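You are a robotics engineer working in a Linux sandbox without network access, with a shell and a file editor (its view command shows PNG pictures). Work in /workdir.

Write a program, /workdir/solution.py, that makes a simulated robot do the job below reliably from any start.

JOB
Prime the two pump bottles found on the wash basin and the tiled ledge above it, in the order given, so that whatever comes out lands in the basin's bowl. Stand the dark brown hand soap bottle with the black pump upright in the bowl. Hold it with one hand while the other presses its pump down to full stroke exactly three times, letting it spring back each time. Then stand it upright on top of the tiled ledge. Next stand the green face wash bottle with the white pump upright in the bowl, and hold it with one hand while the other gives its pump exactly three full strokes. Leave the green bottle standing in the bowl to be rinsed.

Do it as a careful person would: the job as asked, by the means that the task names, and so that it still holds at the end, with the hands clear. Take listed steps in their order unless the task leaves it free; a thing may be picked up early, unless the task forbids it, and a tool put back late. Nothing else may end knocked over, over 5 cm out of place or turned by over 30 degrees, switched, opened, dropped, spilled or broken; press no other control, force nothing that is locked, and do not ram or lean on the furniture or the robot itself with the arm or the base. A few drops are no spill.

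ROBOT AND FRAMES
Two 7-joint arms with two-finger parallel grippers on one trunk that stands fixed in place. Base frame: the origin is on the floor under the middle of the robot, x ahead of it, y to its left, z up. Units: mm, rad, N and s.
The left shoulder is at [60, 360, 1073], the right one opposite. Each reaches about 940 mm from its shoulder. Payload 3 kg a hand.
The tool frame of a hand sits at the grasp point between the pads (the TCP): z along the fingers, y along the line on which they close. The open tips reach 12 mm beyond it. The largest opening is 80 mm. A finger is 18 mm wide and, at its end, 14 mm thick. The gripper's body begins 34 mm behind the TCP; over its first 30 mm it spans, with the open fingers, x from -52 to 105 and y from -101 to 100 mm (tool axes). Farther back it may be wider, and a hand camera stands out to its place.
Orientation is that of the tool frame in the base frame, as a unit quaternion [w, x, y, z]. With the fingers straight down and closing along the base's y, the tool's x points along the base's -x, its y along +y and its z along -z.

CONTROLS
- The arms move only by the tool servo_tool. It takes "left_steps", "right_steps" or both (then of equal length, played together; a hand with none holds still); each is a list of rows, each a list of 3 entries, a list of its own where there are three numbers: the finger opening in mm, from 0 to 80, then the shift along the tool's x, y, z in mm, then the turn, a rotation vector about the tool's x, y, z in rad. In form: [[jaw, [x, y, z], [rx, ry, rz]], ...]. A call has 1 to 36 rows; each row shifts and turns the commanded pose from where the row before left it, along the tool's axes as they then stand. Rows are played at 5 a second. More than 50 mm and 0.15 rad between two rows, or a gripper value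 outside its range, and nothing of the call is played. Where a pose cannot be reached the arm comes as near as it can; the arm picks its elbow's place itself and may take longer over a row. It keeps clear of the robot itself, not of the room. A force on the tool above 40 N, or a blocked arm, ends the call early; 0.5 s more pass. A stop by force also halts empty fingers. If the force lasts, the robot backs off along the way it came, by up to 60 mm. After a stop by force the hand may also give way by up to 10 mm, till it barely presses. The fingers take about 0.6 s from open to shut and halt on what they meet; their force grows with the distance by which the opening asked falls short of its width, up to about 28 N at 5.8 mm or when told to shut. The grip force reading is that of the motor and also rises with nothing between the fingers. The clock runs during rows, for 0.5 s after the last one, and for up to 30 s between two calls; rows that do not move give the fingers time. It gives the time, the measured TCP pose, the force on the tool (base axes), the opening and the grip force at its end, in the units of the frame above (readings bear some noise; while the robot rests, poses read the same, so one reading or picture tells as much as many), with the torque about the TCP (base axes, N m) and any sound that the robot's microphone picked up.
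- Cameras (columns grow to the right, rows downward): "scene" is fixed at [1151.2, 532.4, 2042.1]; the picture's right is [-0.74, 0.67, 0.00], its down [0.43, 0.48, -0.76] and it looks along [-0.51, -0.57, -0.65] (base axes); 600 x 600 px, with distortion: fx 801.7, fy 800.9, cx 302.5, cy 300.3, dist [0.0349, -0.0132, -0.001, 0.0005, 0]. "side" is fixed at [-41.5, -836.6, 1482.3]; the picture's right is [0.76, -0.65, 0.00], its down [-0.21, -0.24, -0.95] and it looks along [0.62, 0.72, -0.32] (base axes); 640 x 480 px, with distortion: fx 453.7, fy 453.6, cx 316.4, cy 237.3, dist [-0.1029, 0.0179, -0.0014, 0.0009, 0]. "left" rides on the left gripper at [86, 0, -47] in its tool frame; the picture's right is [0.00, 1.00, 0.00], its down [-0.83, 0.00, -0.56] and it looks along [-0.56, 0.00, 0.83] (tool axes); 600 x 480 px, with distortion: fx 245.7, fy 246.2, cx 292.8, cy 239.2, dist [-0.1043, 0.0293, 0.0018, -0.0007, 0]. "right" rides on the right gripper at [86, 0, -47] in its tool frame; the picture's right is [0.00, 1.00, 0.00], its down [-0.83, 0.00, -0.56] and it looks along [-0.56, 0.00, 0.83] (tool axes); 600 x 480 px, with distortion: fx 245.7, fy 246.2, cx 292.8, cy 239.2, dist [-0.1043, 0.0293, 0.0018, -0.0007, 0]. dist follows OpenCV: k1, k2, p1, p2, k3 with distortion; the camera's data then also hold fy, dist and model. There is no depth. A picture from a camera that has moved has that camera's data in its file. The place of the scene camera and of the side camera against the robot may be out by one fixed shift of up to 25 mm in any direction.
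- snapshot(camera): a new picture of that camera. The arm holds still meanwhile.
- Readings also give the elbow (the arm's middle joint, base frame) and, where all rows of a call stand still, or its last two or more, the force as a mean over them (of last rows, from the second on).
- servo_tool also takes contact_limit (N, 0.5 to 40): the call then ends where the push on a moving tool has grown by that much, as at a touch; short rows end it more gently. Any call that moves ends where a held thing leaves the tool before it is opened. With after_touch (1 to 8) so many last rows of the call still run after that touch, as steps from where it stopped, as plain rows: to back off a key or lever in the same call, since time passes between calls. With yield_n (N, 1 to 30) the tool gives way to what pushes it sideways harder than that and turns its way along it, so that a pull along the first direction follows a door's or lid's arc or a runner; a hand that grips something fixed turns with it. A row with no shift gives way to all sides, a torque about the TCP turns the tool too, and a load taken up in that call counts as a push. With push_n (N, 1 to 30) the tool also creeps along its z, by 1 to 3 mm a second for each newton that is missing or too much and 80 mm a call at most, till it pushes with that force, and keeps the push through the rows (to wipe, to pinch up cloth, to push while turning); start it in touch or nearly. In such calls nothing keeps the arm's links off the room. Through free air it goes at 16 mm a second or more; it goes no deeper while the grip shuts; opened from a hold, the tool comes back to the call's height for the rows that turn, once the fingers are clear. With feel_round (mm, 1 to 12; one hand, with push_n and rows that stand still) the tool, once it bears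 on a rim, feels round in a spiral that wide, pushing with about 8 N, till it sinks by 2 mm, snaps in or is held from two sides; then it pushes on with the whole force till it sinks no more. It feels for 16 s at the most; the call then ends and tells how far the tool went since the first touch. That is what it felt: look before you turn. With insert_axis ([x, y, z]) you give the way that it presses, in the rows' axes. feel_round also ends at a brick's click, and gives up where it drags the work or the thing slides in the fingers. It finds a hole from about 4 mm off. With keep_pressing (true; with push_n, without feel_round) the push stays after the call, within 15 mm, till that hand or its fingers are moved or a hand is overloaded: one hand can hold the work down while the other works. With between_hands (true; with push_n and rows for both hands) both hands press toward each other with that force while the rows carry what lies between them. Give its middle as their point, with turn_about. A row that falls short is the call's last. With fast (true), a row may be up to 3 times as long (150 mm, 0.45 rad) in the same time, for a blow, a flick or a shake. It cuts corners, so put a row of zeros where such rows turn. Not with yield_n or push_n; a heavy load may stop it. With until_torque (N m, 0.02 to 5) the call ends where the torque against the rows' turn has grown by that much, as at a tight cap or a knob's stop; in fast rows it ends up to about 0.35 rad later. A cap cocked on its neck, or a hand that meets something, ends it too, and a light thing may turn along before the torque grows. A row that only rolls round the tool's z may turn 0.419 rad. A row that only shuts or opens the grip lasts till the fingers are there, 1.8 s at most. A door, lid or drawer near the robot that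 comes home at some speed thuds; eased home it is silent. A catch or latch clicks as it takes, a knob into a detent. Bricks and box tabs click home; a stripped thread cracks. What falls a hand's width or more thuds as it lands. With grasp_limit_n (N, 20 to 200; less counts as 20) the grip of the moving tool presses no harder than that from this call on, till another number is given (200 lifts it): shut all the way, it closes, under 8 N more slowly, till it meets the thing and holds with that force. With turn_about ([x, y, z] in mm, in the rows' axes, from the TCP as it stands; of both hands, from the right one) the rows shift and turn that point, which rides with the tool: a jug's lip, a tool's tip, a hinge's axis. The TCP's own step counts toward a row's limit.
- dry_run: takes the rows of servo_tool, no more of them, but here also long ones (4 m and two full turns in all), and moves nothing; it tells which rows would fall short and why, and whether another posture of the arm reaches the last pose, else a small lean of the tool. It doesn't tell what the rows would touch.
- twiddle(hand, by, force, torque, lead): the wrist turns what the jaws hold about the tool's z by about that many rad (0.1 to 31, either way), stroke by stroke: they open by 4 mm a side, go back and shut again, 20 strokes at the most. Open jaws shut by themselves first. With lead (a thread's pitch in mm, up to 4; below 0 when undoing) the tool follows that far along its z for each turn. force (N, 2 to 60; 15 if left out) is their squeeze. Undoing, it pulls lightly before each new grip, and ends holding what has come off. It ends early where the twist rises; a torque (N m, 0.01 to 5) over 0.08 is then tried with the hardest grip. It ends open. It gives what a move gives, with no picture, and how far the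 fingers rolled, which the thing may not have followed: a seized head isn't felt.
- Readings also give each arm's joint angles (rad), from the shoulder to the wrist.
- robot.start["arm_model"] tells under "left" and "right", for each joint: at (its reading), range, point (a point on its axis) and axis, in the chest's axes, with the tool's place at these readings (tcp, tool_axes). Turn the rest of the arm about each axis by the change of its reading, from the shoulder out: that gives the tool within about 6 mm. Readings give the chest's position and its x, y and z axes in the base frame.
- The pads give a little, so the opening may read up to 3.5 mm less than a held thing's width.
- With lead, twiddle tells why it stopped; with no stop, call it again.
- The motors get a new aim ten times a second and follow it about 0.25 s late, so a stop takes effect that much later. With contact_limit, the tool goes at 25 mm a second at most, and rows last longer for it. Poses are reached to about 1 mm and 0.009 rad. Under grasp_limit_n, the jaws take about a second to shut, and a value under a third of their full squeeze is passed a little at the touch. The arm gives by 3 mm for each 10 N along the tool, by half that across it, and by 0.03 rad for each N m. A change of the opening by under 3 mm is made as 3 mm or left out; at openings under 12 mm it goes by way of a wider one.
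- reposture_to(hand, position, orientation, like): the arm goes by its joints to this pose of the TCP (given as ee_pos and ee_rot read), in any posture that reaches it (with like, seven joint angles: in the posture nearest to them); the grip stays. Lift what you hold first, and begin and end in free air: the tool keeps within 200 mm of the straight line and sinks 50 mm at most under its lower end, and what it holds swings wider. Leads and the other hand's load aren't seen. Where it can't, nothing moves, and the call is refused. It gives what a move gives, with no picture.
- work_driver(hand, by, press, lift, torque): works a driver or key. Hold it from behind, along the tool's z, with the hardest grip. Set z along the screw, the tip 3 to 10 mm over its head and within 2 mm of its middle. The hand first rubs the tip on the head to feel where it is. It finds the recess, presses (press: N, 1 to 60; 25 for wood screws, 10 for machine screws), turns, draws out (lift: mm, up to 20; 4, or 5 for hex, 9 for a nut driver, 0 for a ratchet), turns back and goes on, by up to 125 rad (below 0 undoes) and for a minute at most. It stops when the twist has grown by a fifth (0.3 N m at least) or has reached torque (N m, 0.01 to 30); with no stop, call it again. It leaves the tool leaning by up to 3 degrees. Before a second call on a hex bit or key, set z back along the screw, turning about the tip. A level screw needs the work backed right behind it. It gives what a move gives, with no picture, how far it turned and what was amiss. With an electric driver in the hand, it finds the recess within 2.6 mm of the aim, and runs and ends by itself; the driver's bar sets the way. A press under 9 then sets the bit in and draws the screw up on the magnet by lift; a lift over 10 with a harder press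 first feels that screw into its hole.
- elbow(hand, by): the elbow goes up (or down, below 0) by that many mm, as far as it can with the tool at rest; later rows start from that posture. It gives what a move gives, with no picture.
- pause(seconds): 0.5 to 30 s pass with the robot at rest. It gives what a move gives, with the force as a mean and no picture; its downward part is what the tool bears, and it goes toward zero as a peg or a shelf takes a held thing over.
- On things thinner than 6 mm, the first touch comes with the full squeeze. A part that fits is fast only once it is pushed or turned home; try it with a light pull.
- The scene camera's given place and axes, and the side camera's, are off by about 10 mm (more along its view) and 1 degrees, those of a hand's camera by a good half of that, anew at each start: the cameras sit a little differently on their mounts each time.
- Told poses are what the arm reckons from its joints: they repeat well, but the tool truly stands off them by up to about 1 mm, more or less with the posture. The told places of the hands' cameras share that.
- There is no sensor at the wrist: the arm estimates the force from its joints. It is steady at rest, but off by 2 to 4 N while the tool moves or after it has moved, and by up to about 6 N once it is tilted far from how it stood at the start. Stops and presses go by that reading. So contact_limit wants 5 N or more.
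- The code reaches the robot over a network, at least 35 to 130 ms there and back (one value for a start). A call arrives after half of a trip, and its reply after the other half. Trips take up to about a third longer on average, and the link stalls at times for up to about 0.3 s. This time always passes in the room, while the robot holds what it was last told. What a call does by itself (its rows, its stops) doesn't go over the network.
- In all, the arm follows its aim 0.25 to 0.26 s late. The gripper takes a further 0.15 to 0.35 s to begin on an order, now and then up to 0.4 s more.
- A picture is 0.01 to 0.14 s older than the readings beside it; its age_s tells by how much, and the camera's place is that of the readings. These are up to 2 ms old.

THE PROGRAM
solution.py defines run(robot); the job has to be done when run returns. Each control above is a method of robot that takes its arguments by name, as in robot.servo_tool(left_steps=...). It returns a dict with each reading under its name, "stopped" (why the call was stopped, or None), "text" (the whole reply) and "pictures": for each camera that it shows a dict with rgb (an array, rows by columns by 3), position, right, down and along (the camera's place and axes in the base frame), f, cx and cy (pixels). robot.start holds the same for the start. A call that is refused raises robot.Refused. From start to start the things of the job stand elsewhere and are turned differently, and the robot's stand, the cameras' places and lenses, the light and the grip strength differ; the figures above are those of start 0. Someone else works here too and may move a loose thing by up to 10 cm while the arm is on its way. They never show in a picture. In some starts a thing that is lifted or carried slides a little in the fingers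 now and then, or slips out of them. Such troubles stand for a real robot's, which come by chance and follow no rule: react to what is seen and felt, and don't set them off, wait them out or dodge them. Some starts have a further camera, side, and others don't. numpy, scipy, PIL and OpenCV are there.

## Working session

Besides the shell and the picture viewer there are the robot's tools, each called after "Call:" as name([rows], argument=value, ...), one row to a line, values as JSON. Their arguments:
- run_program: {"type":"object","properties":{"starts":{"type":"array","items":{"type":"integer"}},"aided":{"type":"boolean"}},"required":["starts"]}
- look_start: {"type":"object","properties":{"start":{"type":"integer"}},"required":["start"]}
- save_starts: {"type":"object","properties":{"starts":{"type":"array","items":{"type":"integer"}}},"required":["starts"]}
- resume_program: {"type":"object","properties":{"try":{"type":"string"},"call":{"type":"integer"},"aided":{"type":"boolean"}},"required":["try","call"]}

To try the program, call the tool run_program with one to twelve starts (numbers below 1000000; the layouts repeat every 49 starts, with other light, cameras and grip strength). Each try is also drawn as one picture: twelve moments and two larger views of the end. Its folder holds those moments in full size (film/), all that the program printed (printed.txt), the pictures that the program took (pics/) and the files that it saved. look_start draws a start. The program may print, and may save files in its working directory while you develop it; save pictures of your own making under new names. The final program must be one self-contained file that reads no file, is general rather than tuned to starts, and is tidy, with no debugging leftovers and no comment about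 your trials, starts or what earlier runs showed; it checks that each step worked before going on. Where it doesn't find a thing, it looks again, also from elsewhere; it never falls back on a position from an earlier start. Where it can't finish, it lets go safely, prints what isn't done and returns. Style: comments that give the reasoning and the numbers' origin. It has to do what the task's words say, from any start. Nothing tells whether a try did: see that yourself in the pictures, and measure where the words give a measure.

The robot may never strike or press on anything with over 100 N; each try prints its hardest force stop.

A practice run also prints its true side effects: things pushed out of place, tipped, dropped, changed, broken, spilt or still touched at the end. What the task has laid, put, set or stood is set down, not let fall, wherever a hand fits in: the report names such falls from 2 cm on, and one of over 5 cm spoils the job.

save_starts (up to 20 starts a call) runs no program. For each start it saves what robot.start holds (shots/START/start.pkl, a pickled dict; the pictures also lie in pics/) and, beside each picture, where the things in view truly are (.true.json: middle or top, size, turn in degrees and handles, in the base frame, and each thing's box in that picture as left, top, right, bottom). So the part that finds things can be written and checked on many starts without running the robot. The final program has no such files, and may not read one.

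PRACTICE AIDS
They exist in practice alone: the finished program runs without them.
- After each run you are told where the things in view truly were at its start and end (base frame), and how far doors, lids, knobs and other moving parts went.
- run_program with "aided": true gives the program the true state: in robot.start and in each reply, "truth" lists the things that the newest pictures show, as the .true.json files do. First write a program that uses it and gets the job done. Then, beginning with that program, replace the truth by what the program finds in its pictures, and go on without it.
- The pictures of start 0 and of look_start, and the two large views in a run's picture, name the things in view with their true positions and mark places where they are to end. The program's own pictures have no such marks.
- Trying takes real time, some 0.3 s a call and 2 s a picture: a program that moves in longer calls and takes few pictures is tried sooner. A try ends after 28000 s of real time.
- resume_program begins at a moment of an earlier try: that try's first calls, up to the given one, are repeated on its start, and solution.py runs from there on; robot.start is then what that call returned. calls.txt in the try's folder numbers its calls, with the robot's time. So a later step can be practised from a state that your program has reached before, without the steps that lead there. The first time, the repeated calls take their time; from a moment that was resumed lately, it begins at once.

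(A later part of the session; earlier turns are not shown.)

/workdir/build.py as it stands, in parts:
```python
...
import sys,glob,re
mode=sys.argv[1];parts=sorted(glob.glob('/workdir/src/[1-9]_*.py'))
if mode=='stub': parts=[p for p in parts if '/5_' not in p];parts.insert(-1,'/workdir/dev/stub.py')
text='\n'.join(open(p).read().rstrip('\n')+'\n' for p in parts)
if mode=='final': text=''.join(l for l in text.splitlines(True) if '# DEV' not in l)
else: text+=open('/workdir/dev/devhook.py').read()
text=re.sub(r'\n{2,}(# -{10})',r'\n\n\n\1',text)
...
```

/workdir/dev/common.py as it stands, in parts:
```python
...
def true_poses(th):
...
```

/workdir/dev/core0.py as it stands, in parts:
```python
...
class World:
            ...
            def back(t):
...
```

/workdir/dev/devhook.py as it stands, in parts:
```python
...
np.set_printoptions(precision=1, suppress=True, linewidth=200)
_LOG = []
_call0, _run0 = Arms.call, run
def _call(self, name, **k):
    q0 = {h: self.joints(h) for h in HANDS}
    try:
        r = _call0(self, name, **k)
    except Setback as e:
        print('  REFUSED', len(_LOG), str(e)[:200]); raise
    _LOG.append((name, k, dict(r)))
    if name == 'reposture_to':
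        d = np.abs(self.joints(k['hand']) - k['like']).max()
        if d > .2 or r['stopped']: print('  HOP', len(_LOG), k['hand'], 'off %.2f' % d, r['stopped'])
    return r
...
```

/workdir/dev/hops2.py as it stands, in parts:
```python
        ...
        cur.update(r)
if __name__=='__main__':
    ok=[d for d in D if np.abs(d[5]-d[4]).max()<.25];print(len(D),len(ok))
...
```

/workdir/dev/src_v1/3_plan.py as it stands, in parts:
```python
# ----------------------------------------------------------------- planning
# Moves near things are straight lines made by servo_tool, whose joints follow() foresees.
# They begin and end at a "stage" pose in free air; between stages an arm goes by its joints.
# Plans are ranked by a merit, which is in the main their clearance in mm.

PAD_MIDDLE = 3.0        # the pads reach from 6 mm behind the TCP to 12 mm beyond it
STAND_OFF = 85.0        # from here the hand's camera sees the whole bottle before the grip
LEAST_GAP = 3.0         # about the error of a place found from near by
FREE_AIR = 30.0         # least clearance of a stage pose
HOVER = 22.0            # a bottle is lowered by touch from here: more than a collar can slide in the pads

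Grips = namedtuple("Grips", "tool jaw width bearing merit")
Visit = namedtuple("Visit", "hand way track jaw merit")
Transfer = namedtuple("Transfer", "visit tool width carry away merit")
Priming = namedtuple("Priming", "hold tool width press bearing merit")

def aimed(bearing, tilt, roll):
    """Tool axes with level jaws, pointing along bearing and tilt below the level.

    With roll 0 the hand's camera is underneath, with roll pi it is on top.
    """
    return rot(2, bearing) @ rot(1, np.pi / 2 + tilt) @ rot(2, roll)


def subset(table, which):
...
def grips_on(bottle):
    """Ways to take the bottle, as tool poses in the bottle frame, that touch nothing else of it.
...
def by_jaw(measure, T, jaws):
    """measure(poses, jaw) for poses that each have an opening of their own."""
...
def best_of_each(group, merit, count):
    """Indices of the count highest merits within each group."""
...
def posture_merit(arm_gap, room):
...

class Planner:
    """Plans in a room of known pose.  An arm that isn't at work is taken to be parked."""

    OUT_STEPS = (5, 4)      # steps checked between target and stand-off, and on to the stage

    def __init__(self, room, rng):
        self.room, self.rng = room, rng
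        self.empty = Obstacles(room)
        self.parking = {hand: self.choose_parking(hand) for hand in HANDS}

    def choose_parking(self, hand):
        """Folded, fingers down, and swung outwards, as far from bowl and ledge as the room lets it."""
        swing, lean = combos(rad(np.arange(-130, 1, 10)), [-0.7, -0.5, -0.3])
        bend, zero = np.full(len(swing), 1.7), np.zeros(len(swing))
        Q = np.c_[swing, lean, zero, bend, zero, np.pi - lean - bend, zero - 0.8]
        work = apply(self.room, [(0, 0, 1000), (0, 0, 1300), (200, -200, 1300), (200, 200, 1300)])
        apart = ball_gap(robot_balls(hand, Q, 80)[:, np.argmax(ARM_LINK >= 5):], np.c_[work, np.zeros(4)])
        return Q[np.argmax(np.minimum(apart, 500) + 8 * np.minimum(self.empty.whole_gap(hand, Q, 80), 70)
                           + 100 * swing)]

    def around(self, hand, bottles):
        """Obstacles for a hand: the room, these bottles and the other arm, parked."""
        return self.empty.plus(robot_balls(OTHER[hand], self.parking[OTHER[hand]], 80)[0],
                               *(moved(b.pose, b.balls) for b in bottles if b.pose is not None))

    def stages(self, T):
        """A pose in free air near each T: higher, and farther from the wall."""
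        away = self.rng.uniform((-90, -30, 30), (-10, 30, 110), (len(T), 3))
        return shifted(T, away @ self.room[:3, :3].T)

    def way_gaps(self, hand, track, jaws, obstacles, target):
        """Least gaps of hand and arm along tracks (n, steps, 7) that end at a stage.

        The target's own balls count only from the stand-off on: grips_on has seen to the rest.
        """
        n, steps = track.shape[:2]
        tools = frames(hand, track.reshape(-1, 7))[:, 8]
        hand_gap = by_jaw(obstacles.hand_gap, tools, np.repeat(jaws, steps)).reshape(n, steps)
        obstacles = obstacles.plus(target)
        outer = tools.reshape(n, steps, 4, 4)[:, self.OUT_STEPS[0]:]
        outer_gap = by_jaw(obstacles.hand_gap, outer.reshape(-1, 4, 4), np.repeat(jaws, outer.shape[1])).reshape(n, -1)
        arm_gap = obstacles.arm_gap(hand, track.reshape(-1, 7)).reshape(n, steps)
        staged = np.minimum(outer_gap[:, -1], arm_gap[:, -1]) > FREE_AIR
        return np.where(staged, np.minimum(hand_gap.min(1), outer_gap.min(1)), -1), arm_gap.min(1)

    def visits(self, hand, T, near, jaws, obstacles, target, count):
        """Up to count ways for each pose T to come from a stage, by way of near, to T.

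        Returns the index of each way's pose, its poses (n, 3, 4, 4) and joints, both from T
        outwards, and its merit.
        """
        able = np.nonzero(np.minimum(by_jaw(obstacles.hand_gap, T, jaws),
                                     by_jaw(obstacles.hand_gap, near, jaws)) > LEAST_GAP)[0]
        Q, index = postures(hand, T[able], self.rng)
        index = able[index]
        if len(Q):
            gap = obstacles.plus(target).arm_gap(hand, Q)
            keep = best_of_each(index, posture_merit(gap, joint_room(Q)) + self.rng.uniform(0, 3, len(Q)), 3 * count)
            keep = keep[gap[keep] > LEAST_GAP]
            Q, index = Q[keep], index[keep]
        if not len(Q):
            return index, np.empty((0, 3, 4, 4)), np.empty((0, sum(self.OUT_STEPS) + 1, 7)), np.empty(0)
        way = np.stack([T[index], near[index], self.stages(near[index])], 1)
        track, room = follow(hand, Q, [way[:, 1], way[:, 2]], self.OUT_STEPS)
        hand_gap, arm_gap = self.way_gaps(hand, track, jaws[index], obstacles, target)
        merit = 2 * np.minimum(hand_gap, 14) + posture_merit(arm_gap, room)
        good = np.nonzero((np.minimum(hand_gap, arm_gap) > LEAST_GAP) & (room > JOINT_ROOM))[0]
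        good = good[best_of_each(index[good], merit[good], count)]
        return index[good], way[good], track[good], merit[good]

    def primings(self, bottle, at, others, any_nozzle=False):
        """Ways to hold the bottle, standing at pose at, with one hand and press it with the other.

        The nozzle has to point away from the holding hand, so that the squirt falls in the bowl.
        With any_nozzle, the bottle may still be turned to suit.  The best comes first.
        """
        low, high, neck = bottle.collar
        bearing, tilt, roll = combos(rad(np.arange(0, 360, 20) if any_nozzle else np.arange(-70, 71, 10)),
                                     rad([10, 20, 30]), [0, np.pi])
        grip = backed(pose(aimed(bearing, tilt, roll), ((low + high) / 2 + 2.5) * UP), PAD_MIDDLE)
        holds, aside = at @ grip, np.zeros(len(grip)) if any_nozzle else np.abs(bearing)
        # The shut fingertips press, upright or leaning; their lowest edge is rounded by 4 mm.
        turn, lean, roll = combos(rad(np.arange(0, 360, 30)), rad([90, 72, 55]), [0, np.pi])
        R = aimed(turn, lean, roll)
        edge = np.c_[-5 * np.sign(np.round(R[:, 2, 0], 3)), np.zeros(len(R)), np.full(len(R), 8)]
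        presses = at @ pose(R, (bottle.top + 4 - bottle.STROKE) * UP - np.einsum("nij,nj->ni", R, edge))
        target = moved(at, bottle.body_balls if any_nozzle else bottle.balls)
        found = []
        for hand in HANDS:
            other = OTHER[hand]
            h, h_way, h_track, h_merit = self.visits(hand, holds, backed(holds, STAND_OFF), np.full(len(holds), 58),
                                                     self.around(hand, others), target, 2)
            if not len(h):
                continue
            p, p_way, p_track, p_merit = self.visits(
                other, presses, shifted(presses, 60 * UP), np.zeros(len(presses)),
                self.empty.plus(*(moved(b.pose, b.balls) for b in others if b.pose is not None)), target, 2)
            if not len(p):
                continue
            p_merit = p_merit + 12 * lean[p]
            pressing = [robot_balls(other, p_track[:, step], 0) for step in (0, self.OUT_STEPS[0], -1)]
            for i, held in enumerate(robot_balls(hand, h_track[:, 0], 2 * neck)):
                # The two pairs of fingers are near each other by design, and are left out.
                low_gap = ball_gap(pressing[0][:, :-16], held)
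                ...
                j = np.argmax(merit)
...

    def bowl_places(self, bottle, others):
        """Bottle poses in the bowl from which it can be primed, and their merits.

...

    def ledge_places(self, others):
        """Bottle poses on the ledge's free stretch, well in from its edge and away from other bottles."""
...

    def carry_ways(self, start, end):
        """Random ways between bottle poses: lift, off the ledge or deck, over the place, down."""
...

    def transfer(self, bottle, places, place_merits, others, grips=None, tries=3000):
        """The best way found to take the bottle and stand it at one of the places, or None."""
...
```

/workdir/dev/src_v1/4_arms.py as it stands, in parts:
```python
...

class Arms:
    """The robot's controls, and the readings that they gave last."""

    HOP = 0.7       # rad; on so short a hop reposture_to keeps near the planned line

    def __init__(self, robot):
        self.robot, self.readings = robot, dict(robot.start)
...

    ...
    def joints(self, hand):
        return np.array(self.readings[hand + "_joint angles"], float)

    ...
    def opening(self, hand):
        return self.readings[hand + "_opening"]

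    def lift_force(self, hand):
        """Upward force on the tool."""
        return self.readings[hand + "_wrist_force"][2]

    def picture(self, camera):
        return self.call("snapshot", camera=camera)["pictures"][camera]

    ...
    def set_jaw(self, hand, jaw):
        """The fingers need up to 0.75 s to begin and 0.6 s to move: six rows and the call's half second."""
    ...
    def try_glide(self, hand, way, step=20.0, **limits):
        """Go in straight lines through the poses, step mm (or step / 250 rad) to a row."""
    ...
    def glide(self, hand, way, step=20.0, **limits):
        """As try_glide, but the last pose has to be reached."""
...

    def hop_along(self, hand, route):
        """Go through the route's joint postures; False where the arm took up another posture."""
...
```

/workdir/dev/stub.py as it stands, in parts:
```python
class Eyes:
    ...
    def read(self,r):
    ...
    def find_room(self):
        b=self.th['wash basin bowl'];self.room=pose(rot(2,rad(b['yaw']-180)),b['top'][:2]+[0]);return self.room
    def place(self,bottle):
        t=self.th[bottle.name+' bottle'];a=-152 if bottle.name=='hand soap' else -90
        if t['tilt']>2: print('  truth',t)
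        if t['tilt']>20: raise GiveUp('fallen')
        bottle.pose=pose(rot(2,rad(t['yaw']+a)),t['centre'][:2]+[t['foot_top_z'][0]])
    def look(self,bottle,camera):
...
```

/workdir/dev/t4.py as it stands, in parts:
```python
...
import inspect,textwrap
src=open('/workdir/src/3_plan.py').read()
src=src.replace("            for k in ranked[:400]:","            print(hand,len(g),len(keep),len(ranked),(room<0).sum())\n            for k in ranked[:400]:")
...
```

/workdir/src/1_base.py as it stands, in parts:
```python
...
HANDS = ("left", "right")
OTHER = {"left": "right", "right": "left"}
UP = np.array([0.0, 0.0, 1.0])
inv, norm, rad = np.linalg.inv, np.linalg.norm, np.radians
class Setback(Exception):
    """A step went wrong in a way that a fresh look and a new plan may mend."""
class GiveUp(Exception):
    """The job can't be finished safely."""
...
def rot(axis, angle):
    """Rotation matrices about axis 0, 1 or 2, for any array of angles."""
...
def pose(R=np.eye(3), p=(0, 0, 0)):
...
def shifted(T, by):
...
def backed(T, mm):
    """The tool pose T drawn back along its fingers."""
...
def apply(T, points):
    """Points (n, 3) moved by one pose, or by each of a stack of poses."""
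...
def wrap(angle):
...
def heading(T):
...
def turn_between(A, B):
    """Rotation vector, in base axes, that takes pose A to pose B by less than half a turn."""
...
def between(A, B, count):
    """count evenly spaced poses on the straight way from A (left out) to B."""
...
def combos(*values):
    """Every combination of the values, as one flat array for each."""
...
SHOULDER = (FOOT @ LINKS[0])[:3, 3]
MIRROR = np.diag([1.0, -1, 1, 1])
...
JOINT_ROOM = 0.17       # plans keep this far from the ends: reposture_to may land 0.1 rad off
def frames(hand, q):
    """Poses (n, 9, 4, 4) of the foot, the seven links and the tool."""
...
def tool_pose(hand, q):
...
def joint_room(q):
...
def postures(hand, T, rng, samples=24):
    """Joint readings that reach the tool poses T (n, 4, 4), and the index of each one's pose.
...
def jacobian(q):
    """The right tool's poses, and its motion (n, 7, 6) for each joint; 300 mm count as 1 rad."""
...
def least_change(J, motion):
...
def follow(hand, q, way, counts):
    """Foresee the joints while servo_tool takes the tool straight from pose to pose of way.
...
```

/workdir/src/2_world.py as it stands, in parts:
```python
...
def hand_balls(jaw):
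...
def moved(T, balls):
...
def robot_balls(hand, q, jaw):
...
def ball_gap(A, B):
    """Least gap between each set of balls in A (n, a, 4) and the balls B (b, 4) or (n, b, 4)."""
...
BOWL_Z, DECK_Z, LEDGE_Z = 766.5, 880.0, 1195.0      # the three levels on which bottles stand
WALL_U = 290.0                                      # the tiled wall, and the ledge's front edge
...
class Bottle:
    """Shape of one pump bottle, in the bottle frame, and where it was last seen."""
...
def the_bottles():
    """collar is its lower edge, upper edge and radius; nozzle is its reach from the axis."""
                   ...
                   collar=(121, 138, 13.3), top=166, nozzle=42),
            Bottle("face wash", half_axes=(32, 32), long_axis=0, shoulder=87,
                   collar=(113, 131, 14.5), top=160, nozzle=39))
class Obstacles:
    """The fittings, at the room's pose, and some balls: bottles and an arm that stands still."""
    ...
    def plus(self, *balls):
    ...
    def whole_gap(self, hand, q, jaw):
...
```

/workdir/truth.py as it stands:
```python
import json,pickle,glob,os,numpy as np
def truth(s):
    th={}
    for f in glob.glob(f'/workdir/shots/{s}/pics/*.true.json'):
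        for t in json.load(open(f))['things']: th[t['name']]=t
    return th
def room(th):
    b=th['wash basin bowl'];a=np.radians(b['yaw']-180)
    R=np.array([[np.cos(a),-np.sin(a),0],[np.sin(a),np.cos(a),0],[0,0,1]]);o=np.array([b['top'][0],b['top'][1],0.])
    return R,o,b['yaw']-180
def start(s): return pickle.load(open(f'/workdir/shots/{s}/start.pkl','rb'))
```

```bash
cd /workdir; python3 - <<'E'
t=open('src/3_plan.py').read()
head=t[:t.index('class Planner:')]
head=head.replace('''# Moves near things are straight lines made by servo_tool, whose joints follow() foresees.
# They begin and end at a "stage" pose in free air; between stages an arm goes by its joints.
# Plans are ranked by a merit, which is in the main their clearance in mm.''','''# Every move is a chain of straight lines made by servo_tool, whose joints follow() foresees;
# reposture_to is not used, since it picks its way itself and doesn't see the room.  A visit
# goes from the parking place to a "stage" in free air, on to a stand-off and straight to its
# target.  Many ways are drawn at random, and ranked by a merit that is mainly clearance in mm.''')
head=head.replace('FREE_AIR = 30.0         # least clearance of a stage pose','FREE_AIR = 30.0         # least clearance on the way between parking place and stage')
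head=head.replace('Visit = namedtuple("Visit", "hand way track jaw merit")','Visits = namedtuple("Visits", "index way track jaw merit")')
head=head.replace('Transfer = namedtuple("Transfer", "visit tool width carry away merit")','Transfer = namedtuple("Transfer", "hand visit tool width carry away merit")')
head=head.replace('Priming = namedtuple("Priming", "hold tool width press bearing merit")','Priming = namedtuple("Priming", "hand hold press bearing merit")')
body='''class Planner:
    """Plans in a room of known pose, from the arms' joints as they stand."""

    TRAVEL = (4,) * 6       # steps checked on each leg of the way to a stage,
    INWARD = (4, 5)         # and from there to the stand-off and to the target

    def __init__(self, room, joints, rng):
        self.room, self.joints, self.rng = room, joints, rng
        self.empty = Obstacles(room)
        self.parking = {hand: self.choose_parking(hand) for hand in HANDS}

    def choose_parking(self, hand):
        return np.array(PARK)

    def among(self, bottles):
        return self.empty.plus(*(moved(b.pose, b.balls) for b in bottles if b.pose is not None))

    def around(self, hand, bottles):
        """Obstacles for a hand: the room, these bottles and the other arm."""
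        return self.among(bottles).plus(robot_balls(OTHER[hand], self.joints(OTHER[hand]), 80)[0])

    def stages(self, T):
        """A pose in free air near each T: higher, and farther from the wall."""
        away = self.rng.uniform((-90, -30, 30), (-10, 30, 110), (len(T), 3))
        return shifted(T, away @ self.room[:3, :3].T)

    def travels(self, hand, guides, bend=0.35):
        """Ways that take the tool where it would go if the joints went to the guides on bent lines.

        The arm will end in another posture than its guide, but its wrist turns the right way round.
        """
        start, share = self.joints(hand), np.linspace(0, 1, len(self.TRAVEL) + 1)[1:, None, None]
        bends = self.rng.normal(0, bend, guides.shape) * self.rng.uniform(0, 2, (len(guides), 1))
        return [frames(hand, q)[:, 8] for q in start + share * (guides - start) + np.sin(np.pi * share) * bends]

    def guides(self, hand, T, count):
        """Up to count postures for each pose T, the nearer to the present one the likelier."""
        Q, index = postures(hand, T, self.rng, samples=10)
        keep = best_of_each(index, self.rng.uniform(0, 2, len(Q)) - norm(Q - self.joints(hand), axis=1), count)
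        return Q[keep], index[keep]

    @staticmethod
    def along(measure, track):
        return measure(track.reshape(-1, *track.shape[2:])).reshape(track.shape[:2])

    def homeward(self, hand, obstacles):
        """A clear way that ends as near to the parking posture as can be found, and how near."""
        home, count = self.parking[hand], 700
        way = self.travels(hand, np.tile(home, (count, 1)), bend=0.5)
        track, room = follow(hand, self.joints(hand), way, self.TRAVEL)
        off = norm(track[:, -1] - home, axis=1)
        able = np.nonzero(room > min(JOINT_ROOM, joint_room(self.joints(hand)) - 0.02))[0]
        able = able[np.argsort(off[able])[:300]]
        gaps = self.along(lambda q: obstacles.whole_gap(hand, q, 80), track[able])
        if not len(able):
            return None
        # Out of a tight spot the clearance has to grow only step by step.
        spare = (gaps - np.minimum(gaps[:, :1] - 3 + 3 * np.arange(gaps.shape[1]), FREE_AIR))[:, 1:].min(1)
        best = np.argmax(np.where(spare > 0, np.minimum(spare, 25) - 30 * off[able], -np.inf))
        return [T[able[best]] for T in way] if spare[best] > 0 else None

    def inner_gaps(self, hand, track, jaws, obstacles, target):
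        """Least gaps of hand and arm along tracks (n, steps, 7) from a stage to a target.

        The target's own balls count only up to the stand-off: grips_on has seen to the rest.
        """
        n, steps = track.shape[:2]
        tools = frames(hand, track.reshape(-1, 7))[:, 8].reshape(n, steps, 4, 4)
        outer, with_target = self.INWARD[0] + 1, obstacles.plus(target)
        hand_gap = np.c_[
            self.along(lambda T: by_jaw(with_target.hand_gap, T, np.repeat(jaws, outer)), tools[:, :outer]),
            self.along(lambda T: by_jaw(obstacles.hand_gap, T, np.repeat(jaws, steps - outer)), tools[:, outer:])]
        return hand_gap.min(1), self.along(lambda q: with_target.arm_gap(hand, q), track).min(1)

    def visits(self, hand, T, near, jaws, obstacles, target, count, tries=1500):
        """Up to count ways to each of the poses T, by way of a stage and of near.

        Each has the index of its pose, its own poses (n, 8, 4, 4), its joints, opening and merit.
        """
        able = np.nonzero(np.minimum(by_jaw(obstacles.hand_gap, T, jaws),
                                     by_jaw(obstacles.hand_gap, near, jaws)) > LEAST_GAP)[0]
        index = np.repeat(able, int(np.clip(tries / 3 / max(len(able), 1), 1, 6)))
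        stages, with_target = self.stages(near[index]), obstacles.plus(target)
        staged = with_target.hand_gap(stages, 80) > FREE_AIR
        guides, which = self.guides(hand, stages[staged], 3)
        index = index[staged][which]
        way = self.travels(hand, guides) + [near[index], T[index]]
        track, room = follow(hand, self.joints(hand), way, self.TRAVEL + self.INWARD)
        way, at_stage = np.stack(way, 1), sum(self.TRAVEL)

        # The cheap tests come first.
        keep = np.nonzero(room > JOINT_ROOM)[0]
        gap = with_target.arm_gap(hand, track[keep, -1])
        keep, merit = keep[gap > LEAST_GAP], posture_merit(gap, room[keep])[gap > LEAST_GAP]
        keep = keep[best_of_each(index[keep], merit, 3 * count)]
        hand_gap, arm_gap = self.inner_gaps(hand, track[keep, at_stage:], jaws[index[keep]], obstacles, target)
        clear = np.minimum(hand_gap, arm_gap) > LEAST_GAP
        keep, merit = keep[clear], (2 * np.minimum(hand_gap, 14) + posture_merit(arm_gap, room[keep]))[clear]
        gap = self.along(lambda q: with_target.whole_gap(hand, q, 80), track[keep, 1:at_stage + 1]).min(1)
        keep, merit = keep[gap > FREE_AIR], (merit + np.minimum(gap, 60) / 6)[gap > FREE_AIR]
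        best = best_of_each(index[keep], merit, count)
        keep = keep[best]
        return Visits(index[keep], way[keep], track[keep], jaws[index[keep]], merit[best])

    def primings(self, bottle, at, others, any_nozzle=False):
        """Ways to hold the bottle, standing at pose at, with one hand and press it with the other.

        The nozzle has to point away from the holding hand, so that the squirt falls in the bowl.
        With any_nozzle, the bottle may still be turned to suit.  The best comes first.
        """
        low, high, neck = bottle.collar
        bearing, tilt, roll = combos(rad(np.arange(0, 360, 20) if any_nozzle else np.arange(-80, 81, 10)),
                                     rad([10, 20, 30]), [0, np.pi])
        holds = at @ backed(pose(aimed(bearing, tilt, roll), ((low + high) / 2 + 2.5) * UP), PAD_MIDDLE)
        aside = np.zeros(len(holds)) if any_nozzle else np.abs(bearing)
        # The shut fingertips press, upright or leaning; their lowest edge is rounded by 4 mm.
        turn, lean, roll = combos(rad(np.arange(0, 360, 30)), rad([90, 72, 55]), [0, np.pi])
        R = aimed(turn, lean, roll)
        edge = np.c_[-5 * np.sign(np.round(R[:, 2, 0], 3)), np.zeros(len(R)), np.full(len(R), 8)]
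        presses = at @ pose(R, (bottle.top + 4 - bottle.STROKE) * UP - np.einsum("nij,nj->ni", R, edge))
        target, found = moved(at, bottle.body_balls if any_nozzle else bottle.balls), []
        tries = 500 if any_nozzle else 1500
        for hand in HANDS:
            other = OTHER[hand]
            hold = self.visits(hand, holds, backed(holds, STAND_OFF), np.full(len(holds), 58),
                               self.around(hand, others), target, 2, tries)
            if not len(hold.index):
                continue
            press = self.visits(other, presses, shifted(presses, 60 * UP), np.zeros(len(presses)),
                                self.among(others), target, 3, tries)
            if not len(press.index):
                continue
            down, above = (robot_balls(other, press.track[:, step], 0) for step in (-1, -1 - self.INWARD[1]))
            for i, held in enumerate(robot_balls(hand, hold.track[:, -1], 2 * neck)):
                # The two pairs of fingers are near each other by design, and are left out.
                gap = np.minimum.reduce([ball_gap(down[:, :-16], held), ball_gap(down[:, -16:], held[:-16]),
                                         ball_gap(above, held)])
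                merit = press.merit + 12 * lean[press.index] + 1.2 * np.minimum(gap, 28)
                for j in np.argsort(-np.where(gap > 12, merit, -np.inf))[:min(6, np.sum(gap > 12))]:
                    if ball_gap(robot_balls(other, press.track[j, :sum(self.TRAVEL) + 1], 0), held).min() > FREE_AIR:
                        h = hold.index[i]
                        found.append(Priming(hand, subset(hold, i), subset(press, j), heading(at) + bearing[h],
                                             hold.merit[i] + merit[j] - 8 * tilt[h] - 5 * aside[h]))
                        break
        return sorted(found, key=lambda priming: -priming.merit)

'''
rest=t[t.index('    def bowl_places('):t.index('    def transfer(')]
transfer='''    def transfer(self, bottle, places, place_merits, others, tries=3000):
        """The best way found to take the bottle and stand it at one of the places, or None."""
        grips, best = grips_on(bottle), None
        T, target = bottle.pose @ grips.tool, moved(bottle.pose, bottle.balls)
        for hand in HANDS:
            obstacles = self.around(hand, others)
            visits = self.visits(hand, T, backed(T, STAND_OFF), grips.jaw, obstacles, target, 2, 2500)
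            if not len(visits.index):
                continue
            # Pair grips with places at random, the better ones more often.
            g, merit = visits.index, visits.merit + grips.merit[visits.index]
            i, j = (self.rng.choice(len(m), 4 * tries, p=w / w.sum())
                    for m in (merit, place_merits) for w in [np.exp((m - m.max()) / 8)])
            end = places[j] @ grips.tool[g[i]]
            wrist = apply(end, [(0, 0, -207)])[:, 0] * (1, 1 if hand == "right" else -1, 1)
            turn = np.abs(wrap(heading(places[j]) - heading(bottle.pose)))
            keep = np.nonzero((norm(wrist - SHOULDER, axis=1) < 790) & (turn < 2.4))[0][:2 * tries]
            keep = keep[by_jaw(obstacles.hand_gap, end[keep], visits.jaw[i[keep]]) > 8][:tries]
            i, j, turn = i[keep], j[keep], turn[keep]
            tool, jaws = grips.tool[g[i]], visits.jaw[i]
            carry = [B @ tool for B in self.carry_ways(bottle.pose, places[j])]
            away = [backed(carry[-1], STAND_OFF), self.stages(backed(carry[-1], STAND_OFF))]
            steps = (2, 12, 12, 4)
            joints, room = follow(hand, visits.track[i, -1], carry + away, steps + self.INWARD[::-1])
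            score = merit[i] + place_merits[j] + 20 * np.minimum(room, 0.55) - 3 * turn
            for k in [k for k in np.argsort(-score) if room[k] > JOINT_ROOM][:400]:
                # What the checks below add is at most 24 for the hand and load and 11 for the arm.
                if best is not None and score[k] + 35 < best.merit + 2:
                    break
                held, free = joints[k, :sum(steps) + 1], joints[k, sum(steps):]
                load, tools = moved(inv(tool[k]), bottle.balls), frames(hand, held)[:, 8]
                gap = min(obstacles.hand_gap(tools, grips.width[g[i[k]]]).min(),
                          obstacles.gap(moved(tools[steps[0]:-steps[-1]], load)).min())
                if gap < LEAST_GAP:
                    continue
                placed = moved(places[j[k]], bottle.balls)
                hand_gap, arm_gap = self.inner_gaps(hand, free[None, ::-1], jaws[k:k + 1], obstacles, placed)
                gap, arm_gap = min(gap, hand_gap[0]), min(arm_gap[0], obstacles.arm_gap(hand, held, load).min())
                total = score[k] + 1.2 * min(gap, 20) + min(arm_gap, 45) / 4
                if (min(gap, arm_gap) > LEAST_GAP and (best is None or total > best.merit)
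                        and obstacles.plus(placed).whole_gap(hand, free[-1], 80)[0] > FREE_AIR):
                    best = Transfer(hand, subset(visits, i[k]), tool[k], grips.width[g[i[k]]],
                                    [T[k] for T in carry], [T[k] for T in away], total)
        return best
'''
open('src/3_plan.py','w').write(head+body+rest+transfer)
E
cat > dev/t6.py <<'E'
from common import *
import common
stands={}
for s in range(49):
    room,P=true_poses(truth(s));stands.setdefault((*room[:2,3].round().astype(int).tolist(),int(round(np.degrees(heading(room))))),[]).append(s)
if len(sys.argv)<2: print(stands);sys.exit()
for park in eval(sys.argv[1]):
  common.PARK=park;out=[];t=time.time()
  for key in [(360,5,0),(360,205,0),(460,105,0),(410,405,0),(400,-110,-45),(435,-145,-45)]:
    room=pose(rot(2,rad(key[2])),(*key[:2],0));b=the_bottles()[0]
    pl=Planner(room,lambda h:np.array(park),np.random.default_rng(0));m=[]
    for uv in ((-40,0),(-30,-55),(-30,55)):
        w=pl.primings(b,room@pose(p=(*uv,BOWL_Z)),[],True);m.append((w[0].merit if w else 0,len({round(x.bearing,2) for x in w if x.merit>110})))
    out.append('%3.0f/%d g%.0f'%(max(m)[0],sum(x[1] for x in m),min(pl.empty.whole_gap(h,np.array(park),80)[0] for h in HANDS)))
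  T=tool_pose('right',np.array(park));print(park,T[:3,3].round(),T[:3,2].round(1),out,'%.0fs'%(time.time()-t),flush=True)
E
export OMP_NUM_THREADS=1; python3 dev/t6.py; python3 dev/t6.py "[[-1.22,-.3,0,1.7,0,1.74,-.8],[0,-.8,0,1.9,0,2,-.8]]" & python3 dev/t6.py "[[1.2,-.8,-1.4,1.9,-.7,1.6,-.8],[1.6,-.6,-1.8,1.9,-.5,1.5,-.8]]"; wait
```

```text
{(400, -110, -45): [0, 5, 25], (360, 205, 0): [1, 16, 17, 20, 24, 33, 42, 47], (360, 5, 0): [2], (460, 105, 0): [3, 22], (360, 255, 0): [4, 9, 36, 46], (410, 155, 0): [6, 8, 11, 13, 19, 27, 32, 44], (360, 155, 0): [7, 28, 41], (410, 255, 0): [10], (360, 105, 0): [12, 30, 31, 34, 40, 48], (435, -74, -45): [14, 38, 43], (460, 305, 0): [15, 18], (410, 55, 0): [21, 35, 45], (435, -145, -45): [23], (460, 405, 0): [26], (410, 205, 0): [29, 39], (460, 5, 0): [37]}
[1.2, -0.8, -1.4, 1.9, -0.7, 1.6, -0.8] [ 503. -639. 1102.] [-0.1  0.1 -1. ] ['  0/0 g-24', '  0/0 g-18', '  0/0 g-24', '  0/0 g-57', '  0/0 g-54', '  0/0 g-41'] 16s
[-1.22, -0.3, 0, 1.7, 0, 1.74, -0.8] [ 211. -771. 1339.] [ 0. -0. -1.] ['134/4 g131', '  0/0 g-30', '144/9 g105', '  0/0 g-54', '  0/0 g-26', '  0/0 g-16'] 22s
[1.6, -0.6, -1.8, 1.9, -0.5, 1.5, -0.8] [ 543. -559. 1013.] [-0.3  0.1 -0.9] ['  0/0 g-51', '  0/0 g-19', '  0/0 g-36', '  0/0 g-65', '  0/0 g-55', '  0/0 g-52'] 12s
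[0, -0.8, 0, 1.9, 0, 2, -0.8] [ 292. -360. 1397.] [ 0. -0. -1.] ['141/5 g149', '139/4 g149', '146/11 g149', '144/11 g149', '145/5 g141', '142/4 g141'] 37s
```

```bash
cd /workdir; python3 - <<'E'
t=open('src/3_plan.py').read()
t=t.replace('''        self.parking = {hand: self.choose_parking(hand) for hand in HANDS}

    def choose_parking(self, hand):
        return np.array(PARK)
''','')
t=t.replace("home, count = self.parking[hand], 700\n        way = self.travels(hand, np.tile(home, (count, 1)), bend=0.5)","way = self.travels(hand, np.tile(PARKED, (700, 1)), bend=0.5)")
t=t.replace("off = norm(track[:, -1] - home, axis=1)","off = norm(track[:, -1] - PARKED, axis=1)")
t=t.replace('A clear way that ends as near to the parking posture as can be found, and how near.','A clear way to the parking place that ends in nearly the parking posture, or None.')
t=t.replace('''
Grips = namedtuple''','''# An idle arm is folded back over its own shoulder, fingers down, the wrist's joints in mid-range.
PARKED = np.array([0, -0.9, 0, 1.9, 0, 2.14, -0.8])

Grips = namedtuple''')
t=t.replace('''    def carry_ways(''','''    def spare_places(self, bottle, others):
        """Roomy places on the level where the bottle stands, with its nozzle turned from the robot.

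        A bottle that is hemmed in can be taken only by grips that don't suit the bowl;
        it is then stood here first.
        """
        level = bottle.pose[2, 3]
        if level > DECK_Z + 50:
            places, merits = self.ledge_places(others)
        else:
            u, v = ([222], [-230, -200, -170, -140, 150]) if level > DECK_Z - 50 else ([-40, -20], [-90, -50, 50, 90])
            u, v, nozzle = combos(u, v, rad(np.arange(0, 360, 10)))
            places, merits = self.room @ pose(rot(2, nozzle), np.c_[u, v, np.full(len(u), level)]), 0
        return places, merits - 40 * np.maximum(np.abs(wrap(heading(places))) - rad(60), 0)

    def carry_ways(''')
open('src/3_plan.py','w').write(t)

t=open('src/4_arms.py').read()
t=t[:t.index('    def hop_along')].rstrip()+'\n'
t=t.replace('''    HOP = 0.7       # rad; on so short a hop reposture_to keeps near the planned line

''','')
open('src/4_arms.py','w').write(t)
E
cat > src/6_job.py <<'E'

# ------------------------------------------------------------------ the job

class Job:
    STROKES = 3
    ROUNDS = 9          # moves and mishaps allowed until a bottle is where it should be
    FULL_PUSH = 29.0    # N; a pump takes 25 N at most, and the arm stops itself at 40 N
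    GIVE = 0.3          # mm by which the arm gives for each N along the tool

    def __init__(self, robot):
        self.arms = Arms(robot)
        self.eyes = Eyes(self.arms)
        self.bottles = the_bottles()
        self.plan = None
        self.way_out = {hand: [] for hand in HANDS}     # poses that lead back to free air
        self.strokes = {bottle.name: 0 for bottle in self.bottles}

    def others(self, bottle):
        return [other for other in self.bottles if other is not bottle]

    # Going there and back.

    def withdraw(self, hand):
        way, self.way_out[hand] = self.way_out[hand], []
        if way:
            self.arms.glide(hand, way)

    def park(self, hand):
        self.withdraw(hand)
        for _ in range(4):
            if np.abs(self.arms.joints(hand) - PARKED).max() < 0.35:
                return
            way = self.plan.homeward(hand, self.plan.around(hand, self.bottles))
            print('  home', hand, self.arms.joints(hand), way is not None)  # DEV
            if way is not None:
                self.arms.glide(hand, way, step=TRAVEL_STEP)
        if norm(self.arms.tool(hand)[:3, 3] - tool_pose(hand, PARKED)[:3, 3]) > 50:
            raise GiveUp(f"the {hand} arm finds no way back")

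    def go_to_stage(self, hand, visit):
        self.arms.jaw[hand] = float(visit.jaw)
        self.arms.glide(hand, visit.way[:-2], step=TRAVEL_STEP)
        off = np.abs(self.arms.joints(hand) - visit.track[sum(Planner.TRAVEL)]).max()
        print('  stage', hand, 'off %.2f' % off, 'merit %.0f' % visit.merit)  # DEV
        if off > 0.25:
            raise Setback(f"the {hand} arm took up another posture than planned")
        self.way_out[hand] = [visit.way[-3]]

    def take_hold(self, hand, visit, bottle, width):
        """Bring the open hand round the bottle, looking on the way, and shut it."""
        arms, planned, target = self.arms, bottle.pose, visit.way[-1]
        self.go_to_stage(hand, visit)
        for short in (STAND_OFF, 28):
            arms.glide(hand, [backed(target, short)])
            if not self.eyes.look(bottle, hand):
                raise Setback(f"the {bottle.name} bottle isn't where it was")
            shift = bottle.pose[:3, 3] - planned[:3, 3]
            if norm(shift) > 10 or abs(wrap(heading(bottle.pose) - heading(planned))) > rad(15):
                raise Setback(f"the {bottle.name} bottle isn't where it was")
            target = shifted(visit.way[-1], shift)
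            self.way_out[hand] = [backed(target, STAND_OFF), visit.way[-3]]
        arms.glide(hand, [target], step=8)
        arms.set_jaw(hand, 0)
        print('  grip', hand, visit.jaw, arms.opening(hand), arms.readings[hand + '_grasp_force'], arms.readings[hand + '_wrist_force'])  # DEV
        if not width - 5 < arms.opening(hand) < width + 4:
            arms.set_jaw(hand, visit.jaw)
            raise Setback(f"the fingers missed the {bottle.name} bottle")
        return shift

    # Carrying.

    def set_down(self, hand, end):
        arms = self.arms
        arms.glide(hand, [shifted(end, HOVER * UP)], step=8)
        stopped = arms.try_glide(hand, [shifted(end, -8 * UP)], step=2, contact_limit=6)
        print('  down', stopped and stopped[:30], arms.tool(hand)[:3, 3] - end[:3, 3], arms.readings[hand + '_wrist_force'], arms.opening(hand))  # DEV
        if not stopped:
            raise Setback("the bottle met no ground")

    def move(self, bottle, transfer):
        arms, hand = self.arms, transfer.hand
        shift = self.take_hold(hand, transfer.visit, bottle, transfer.width)
        lift, via, over, end = transfer.carry
        arms.glide(hand, [shifted(lift, shift)], step=8)
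        print('  lifted', arms.opening(hand), arms.readings[hand + '_wrist_force'])  # DEV
        arms.glide(hand, [via, over], step=16)
        self.set_down(hand, end)
        bottle.pose = end @ inv(transfer.tool)
        arms.set_jaw(hand, transfer.visit.jaw)
        self.way_out[hand] = transfer.away[1:]
        arms.glide(hand, [backed(arms.tool(hand), STAND_OFF)], step=12)
        seen = self.eyes.look(bottle, hand)
        print('  placed', (inv(end @ inv(transfer.tool)) @ bottle.pose)[:3, 3], '%.0f' % np.degrees(heading(inv(end @ inv(transfer.tool)) @ bottle.pose)))  # DEV
        if not seen:
            raise Setback(f"the {bottle.name} bottle isn't where it was put")

    def bring(self, bottle, places, merits):
        """Stand the bottle at one of the places or, failing that, where it is easier to take."""
        others = self.others(bottle)
        transfer = self.plan.transfer(bottle, places, merits - merits.max(), others)
        if transfer is None:
            print('  SPARE')  # DEV
            transfer = self.plan.transfer(bottle, *self.plan.spare_places(bottle, others), others)
        if transfer is None:
            raise Setback(f"no way was found to take the {bottle.name} bottle")
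        print('-- move', bottle.name, transfer.hand, 'm%.0f' % transfer.merit, DESC(self.plan.room, transfer.visit.way[-1]), DESC(self.plan.room, transfer.carry[-1]), self.arms.readings['t'])  # DEV
        self.move(bottle, transfer)

    # Pumping.

    def stroke(self, hand, bottom, bottle):
        """Press the pump to its stop, which the tool should meet at the pose bottom, and let it up."""
        arms, free = self.arms, self.arms.lift_force(hand)
        try:
            arms.try_glide(hand, [shifted(bottom, -4 * UP)], step=3)
            for _ in range(8):
                push, height = arms.lift_force(hand) - free, arms.tool(hand)[2, 3] - bottom[2, 3]
                print('    push %.1f %.1f' % (push, height), end='')  # DEV
                if push > self.FULL_PUSH or height < -5:
                    break
                arms.try_glide(hand, [shifted(arms.tool(hand), -self.GIVE * (self.FULL_PUSH + 3 - push) * UP)], step=2)
            self.eyes.peek(bottle)  # DEV
        finally:
            arms.try_glide(hand, [shifted(bottom, (Bottle.STROKE + 8 + self.GIVE * self.FULL_PUSH) * UP)], step=4)
        return push > self.FULL_PUSH and abs(height) < 3

    def prime(self, bottle, priming):
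        arms, holder, presser = self.arms, priming.hand, OTHER[priming.hand]
        print('-- prime', holder, 'm%.0f' % priming.merit, DESC(self.plan.room, priming.hold.way[-1]), DESC(self.plan.room, priming.press.way[-1]), self.arms.readings['t'])  # DEV
        shift = self.take_hold(holder, priming.hold, bottle, 2 * bottle.collar[2])
        try:
            stage, above, bottom = priming.press.way[-3:]
            bottom = shifted(bottom, shift)
            self.go_to_stage(presser, priming.press)
            self.way_out[presser] = [above, stage]
            arms.glide(presser, [above])
            arms.glide(presser, [shifted(bottom, (Bottle.STROKE + 8) * UP)], step=8)
            while self.strokes[bottle.name] < self.STROKES:
                if not self.stroke(presser, bottom, bottle):
                    raise Setback("the pump wasn't felt to reach its stop")
                self.strokes[bottle.name] += 1
        finally:
            self.park(presser)
            arms.set_jaw(holder, priming.hold.jaw)

    # The steps.

    def stands_in_bowl(self, bottle):
        u, v, z = apply(inv(self.plan.room), bottle.pose[:3, 3])
        return abs(z - BOWL_Z) < 10 and abs(u) < 65 and abs(v) < 115

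    def stands_on_ledge(self, bottle):
        u, _, z = apply(inv(self.plan.room), bottle.pose[:3, 3])
        return abs(z - LEDGE_Z) < 10 and u > WALL_U + 35

    def work_until(self, done, step, bottle):
        for _ in range(self.ROUNDS):
            try:
                for hand in HANDS:
                    self.park(hand)
                if done(bottle):
                    return
                step(bottle)
            except Setback as setback:
                print(f"Trying again: {setback}")
                self.eyes.look(bottle, 'scene')  # DEV
        raise GiveUp(f"too many setbacks with the {bottle.name} bottle")

    def towards_primed(self, bottle):
        others = self.others(bottle)
        primings = self.plan.primings(bottle, bottle.pose, others) if self.stands_in_bowl(bottle) else []
        if primings:
            self.prime(bottle, primings[0])
        else:
            self.bring(bottle, *self.plan.bowl_places(bottle, others))

    def towards_ledge(self, bottle):
        self.bring(bottle, *self.plan.ledge_places(self.others(bottle)))

    def primed(self, bottle):
        return self.strokes[bottle.name] == self.STROKES

    def do(self):
        soap, wash = self.bottles
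        self.plan = Planner(self.eyes.find_room(), self.arms.joints, np.random.default_rng(0))
        for bottle in self.bottles:
            self.eyes.place(bottle)
        self.work_until(self.primed, self.towards_primed, soap)
        self.work_until(self.stands_on_ledge, self.towards_ledge, soap)
        self.work_until(self.primed, self.towards_primed, wash)


def run(robot):
    job = Job(robot)
    try:
        job.do()
    except GiveUp as reason:
        print("Not finished:", reason)
E
python3 - <<'E'
t=open('/workdir/src/4_arms.py').read()
t=t.replace('class Arms:','TRAVEL_STEP = 32.0      # mm to a row in free air: 160 mm and 0.64 rad a second\n\n\nclass Arms:')
open('/workdir/src/4_arms.py','w').write(t)
t=open('/workdir/dev/stub.py').read()
t+='''    def peek(self,bottle):
        self.look(bottle,'scene');print('   now',self.th[bottle.name+' pump']['now'])
'''
open('/workdir/dev/stub.py','w').write(t)
t=open('/workdir/dev/devhook.py').read()
t=t.replace("_LOG = []","""_LOG = []
def DESC(room,T):
    T=inv(room)@T;z=T[:3,2];return '(%.0f,%.0f,%.0f b%.0f t%.0f %s)'%(*T[:3,3],np.degrees(np.arctan2(z[1],z[0])),np.degrees(np.arcsin(-np.clip(z[2],-1,1))),'top' if T[2,0]>0 else 'und')""")
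t=t[:t.index("    if name == 'reposture_to'")]+t[t.index("    return r\n"):]
open('/workdir/dev/devhook.py','w').write(t)
E
cat > dev/fake.py <<'E'
"""kinematic stand-in for the robot: python3 dev/fake.py [-v] [-r] starts..."""
import sys,io,contextlib,time,os;sys.path[:0]=['/workdir','/workdir/dev']
import glob
parts=[p for p in sorted(glob.glob('/workdir/src/[1-9]_*.py')) if '/5_' not in p];parts.insert(-1,'/workdir/dev/stub.py')
for p in parts: exec(compile(open(p).read(),p,'exec'))
exec(open('/workdir/dev/devhook.py').read().split('_call0')[0])
from truth import truth,start
NAMES=(('hand soap',-152),('face wash',-90))
class Fake:
    class Refused(Exception): pass
    def __init__(s,n,rand=False):
        s.th=truth(n%49);st=start(n%49);s.rng=np.random.default_rng(n);s.t=0;s.calls=0
        b=s.th['wash basin bowl'];s.room=pose(rot(2,rad(b['yaw']-180)),b['top'][:2]+[0]);s.B=the_bottles()
        for b,(nm,a) in zip(s.B,NAMES):
            t=s.th[nm+' bottle'];b.pose=pose(rot(2,rad(t['yaw']+a)),t['centre'][:2]+[t['foot_top_z'][0]]);b.n=0;b.down=False
        if rand:
            U=s.rng.uniform
            s.B[0].pose=s.room@pose(rot(2,U(-4,4)),(U(195,255),U(-255,-50) if U()<.85 else U(80,190),DECK_Z));s.B[1].pose=s.room@pose(rot(2,U(-4,4)),(U(317,420),U(-230,240),LEDGE_Z))
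        s.q={h:np.array(st[h+'_joint angles']) for h in HANDS};s.cmd={h:tool_pose(h,s.q[h]) for h in HANDS};s.open={h:80. for h in HANDS};s.held={h:None for h in HANDS};s.F={h:0 for h in HANDS}
        s.worst=(99,);s.start=s.reply()
    def reply(s,stopped=None):
        r=dict(t=round(s.t,1),stopped=stopped,pictures={})
        for h in HANDS:
            T=tool_pose(h,s.q[h]);x,y,z,w=Rotation.from_matrix(T[:3,:3]).as_quat()
            r.update({h+'_ee_pos':T[:3,3]+s.rng.normal(0,.3,3),h+'_ee_rot':[w,x,y,z],h+'_joint angles':s.q[h],h+'_opening':round(s.open[h],1),h+'_grasp_force':30*(s.held[h] is not None),h+'_wrist_force':np.array([0,0,s.F[h]])+s.rng.normal(0,.7,3)})
        r['truth']=[s.th['wash basin bowl']]
        for b,(nm,a) in zip(s.B,NAMES):
            r['truth']+=[dict(name=nm+' bottle',centre=list(b.pose[:3,3]),yaw=np.degrees(heading(b.pose))-a,tilt=0,foot_top_z=[b.pose[2,3]]),dict(name=nm+' pump',now=11*b.down)]
        return r
    def snapshot(s,camera): r=s.reply();r['pictures'][camera]=None;return r
    def pause(s,seconds): s.t+=seconds;return s.reply()
    def ground(s,p):
        u,v,z=apply(inv(s.room),p);return LEDGE_Z if u>290 else DECK_Z if u>160 else BOWL_Z
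    def servo_tool(s,contact_limit=None,**k):
        s.calls+=1;(key,rows),=k.items();h=key[:-6];s.t+=.7;stop=None;track=[];drift=s.rng.normal(0,.03)
        assert 1<=len(rows)<=36
        for j,d,r in rows:
            assert norm(d)<=50 and norm(r)<=.15 and 0<=j<=80
            s.t+=.2;s.cmd[h]=s.cmd[h]@pose(Rotation.from_rotvec(r).as_matrix(),d);T=s.cmd[h];s.F[h]=0
            if s.held[h] and j>s.open[h]+3: b=s.held[h][0];s.held[h]=None;b.pose=pose(rot(2,heading(b.pose)),(*b.pose[:2,3],s.ground(b.pose[:3,3])))
            if not s.held[h]:
                for b in s.B:
                    p=apply(inv(b.pose),apply(T,(0,0,3)))
                    if j==0 and s.open[h]>30 and norm(p[:2])<8 and 60<p[2]<140: s.held[h]=(b,inv(T)@b.pose);s.open[h]=2*b.collar[2] if p[2]>110 else 2*b.half_axes[1]
                if not s.held[h]: s.open[h]=j
            if s.held[h]:
                b,g=s.held[h];foot=(T@g)[:3,3];pen=s.ground(foot)-foot[2]
                if pen>0 and pen<60:
                    T=shifted(T,pen*UP);s.F[h]=pen/.2
                b.pose=T@g
            elif s.open[h]<5:
                for b in s.B:
                    low=moved(T,hand_balls(0)[-16:]);low=low[np.argmin(low[:,2]-low[:,3])];p=apply(inv(b.pose),low[:3]-low[3]*UP)
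                    if norm(p[:2])<16 and p[2]<b.top:
                        pen=b.top-11-p[2];s.F[h]=max(pen/.3,min((b.top-p[2])/.3,15));T=shifted(T,s.F[h]*.3*UP)
                        if pen>4.5 and not b.down: b.down=True;b.n+=1
                    elif norm(p[:2])<16: b.down=False
            Tm=MIRROR@T@MIRROR if h=='left' else T;q=s.q[h][None]
            q0=q
            for G in between(frames('right',q)[:,8],Tm[None],2)+[Tm[None]]:
                X,J=jacobian(q);q=q+least_change(J,np.c_[(G[:,:3,3]-X[:,:3,3])/300,turn_between(X,G)])
            n=np.linalg.svd(J[0].T)[2][-1];q=q+n*np.sign(n[0])*drift*norm(q-q0)*(3 if abs(q[0,1])<.25 else .7)
            if joint_room(q)[0]<-.0 : stop='joint end';print('  JOINT END',q);s.cmd[h]=tool_pose(h,s.q[h]);break
            s.q[h]=q[0];track.append(q[0])
            if contact_limit and s.F[h]>contact_limit or s.F[h]>40: stop='the force on the tool changed';s.cmd[h]=T;s.F[h]=0;break
        if track:
            ob=Obstacles(s.room);Q=np.array(track);g=ob.whole_gap(h,Q,s.open[h]).min()
            for b in s.B:
                if not any(x and x[0] is b for x in s.held.values()): g=min(g,Obstacles(pose(p=(5000,0,0)),moved(b.pose,b.balls)).whole_gap(h,Q,s.open[h]).min())
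            g=min(g,ball_gap(robot_balls(h,Q,s.open[h])[:,:-16],robot_balls(OTHER[h],s.q[OTHER[h]],s.open[OTHER[h]])[0]).min())
            s.worst=min(s.worst,(round(float(g),1),s.calls))
        return s.reply(stop)
if __name__=='__main__':
  for n in [int(a) for a in sys.argv[1:] if a[0]!='-']:
    f=Fake(n,'-r' in sys.argv);t=time.time();out=io.StringIO()
    with contextlib.redirect_stdout(sys.stdout if '-v' in sys.argv else out): run(f)
    o=out.getvalue();ok=[b.n for b in f.B]==[3,3] and f.B[0].pose[2,3]==LEDGE_Z and f.B[1].pose[2,3]==BOWL_Z
    print(n,'OK' if ok else 'FAIL','t%.0f cpu%.0f calls%d'%(f.t,time.time()-t,f.calls),'gap',f.worst,[l.split()[-13 if 0 else 0:][5 if 'move' in l else 3] for l in o.splitlines() if l[:2]=='--'],[l.strip()[:70] for l in o.splitlines() if l[:3] in('Try','Not') or 'SPARE' in l or 'END' in l],flush=True)
E
export OMP_NUM_THREADS=1; python3 dev/fake.py -v 48
```

```text
  home left [ 0.5 -0.2  0.2  1.   0.1  2.3  0.7] True
  home right [ 0.5 -0.2  0.1  1.   0.   2.3  0.7] True
-- move hand soap right m52 (253,-145,1013 b-34 t20 top) (-42,-2,900 b40 t20 top) 14.9
  stage right off 0.13 merit 43
  grip right 38.0 26.6 30 [-1. -0.  0.]
  lifted 26.6 [-0.7 -0.5 -1.2]
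  down the force on the tool changed [ 0.6 -0.8  0.1] [ 0.9 -0.3  0.2] 26.6
  placed [ 0.1 -0.1  0. ] 0
  home right [ 1.1 -0.4  0.2  2.9 -2.3  0.7 -0.4] True
-- prime left m133 (-39,3,900 b-110 t20 und) (-40,-1,935 b80 t55 und) 56.7
  stage left off 0.04 merit 51
  grip left 58 26.6 30 [-1.3  0.5  0.4]
  stage right off 0.04 merit 60
    push 15.2 0.5    push 28.5 -0.5    push 31.6 -0.3   now 11
    push 17.4 0.6    push 26.8 -0.3    push 31.3 -0.3   now 11
    push 15.1 0.6    push 28.2 -1.2    push 32.7 -0.5   now 11
  home right [ 0.7 -0.3  0.4  2.4  0.7  0.4 -0.8] True
  home left [ 0.8 -0.3 -0.7  2.8  1.   1.3 -2.6] True
-- move hand soap right m119 (-40,2,900 b-90 t40 top) (358,-259,1329 b-40 t40 top) 124.9
  stage right off 0.01 merit 60
  grip right 58.0 26.6 30 [ 0.2 -0.  -0.5]
  lifted 26.6 [ 0.6 -0.2 -0.6]
  down the force on the tool changed [ 0.4 -0.1  0.1] [ 0.4  0.5 -1. ] 26.6
  placed [0.3 0.2 0. ] -0
  home right [ 0.3  0.   0.4  1.3 -0.9  1.6 -1.8] True
-- move face wash left m112 (398,126,1321 b5 t20 top) (10,77,892 b80 t20 top) 165.5
  stage left off 0.01 merit 60
  grip left 58.0 29.0 30 [0.5 1.8 0.2]
  lifted 29.0 [-0.9  0.4 -0.2]
  down the force on the tool changed [-0.1 -0.6 -0.2] [-0.4 -0.5 -0.9] 29.0
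  placed [-0.1  0.1  0. ] 0
  home left [ 0.7  0.2  0.4  2.3 -0.6  1.8 -0.3] True
-- prime right m140 (10,77,892 b90 t10 und) (10,80,928 b110 t90 und) 208.5
  stage right off 0.09 merit 50
  grip right 58 29.0 30 [-0.2  0.  -0.4]
  stage left off 0.03 merit 55
    push 15.0 0.9    push 31.0 0.1   now 11
    push 15.3 0.5    push 29.6 0.1   now 11
    push 17.5 0.5    push 29.5 -0.2   now 11
  home left [ 1.6 -1.  -0.8  2.7 -0.7  1.4 -3.1] True
  home right [ 1.   0.1 -0.2  2.6  2.3  1.1 -2.8] True
48 OK t275 cpu42 calls95 gap (3.9, 7) [] []
```

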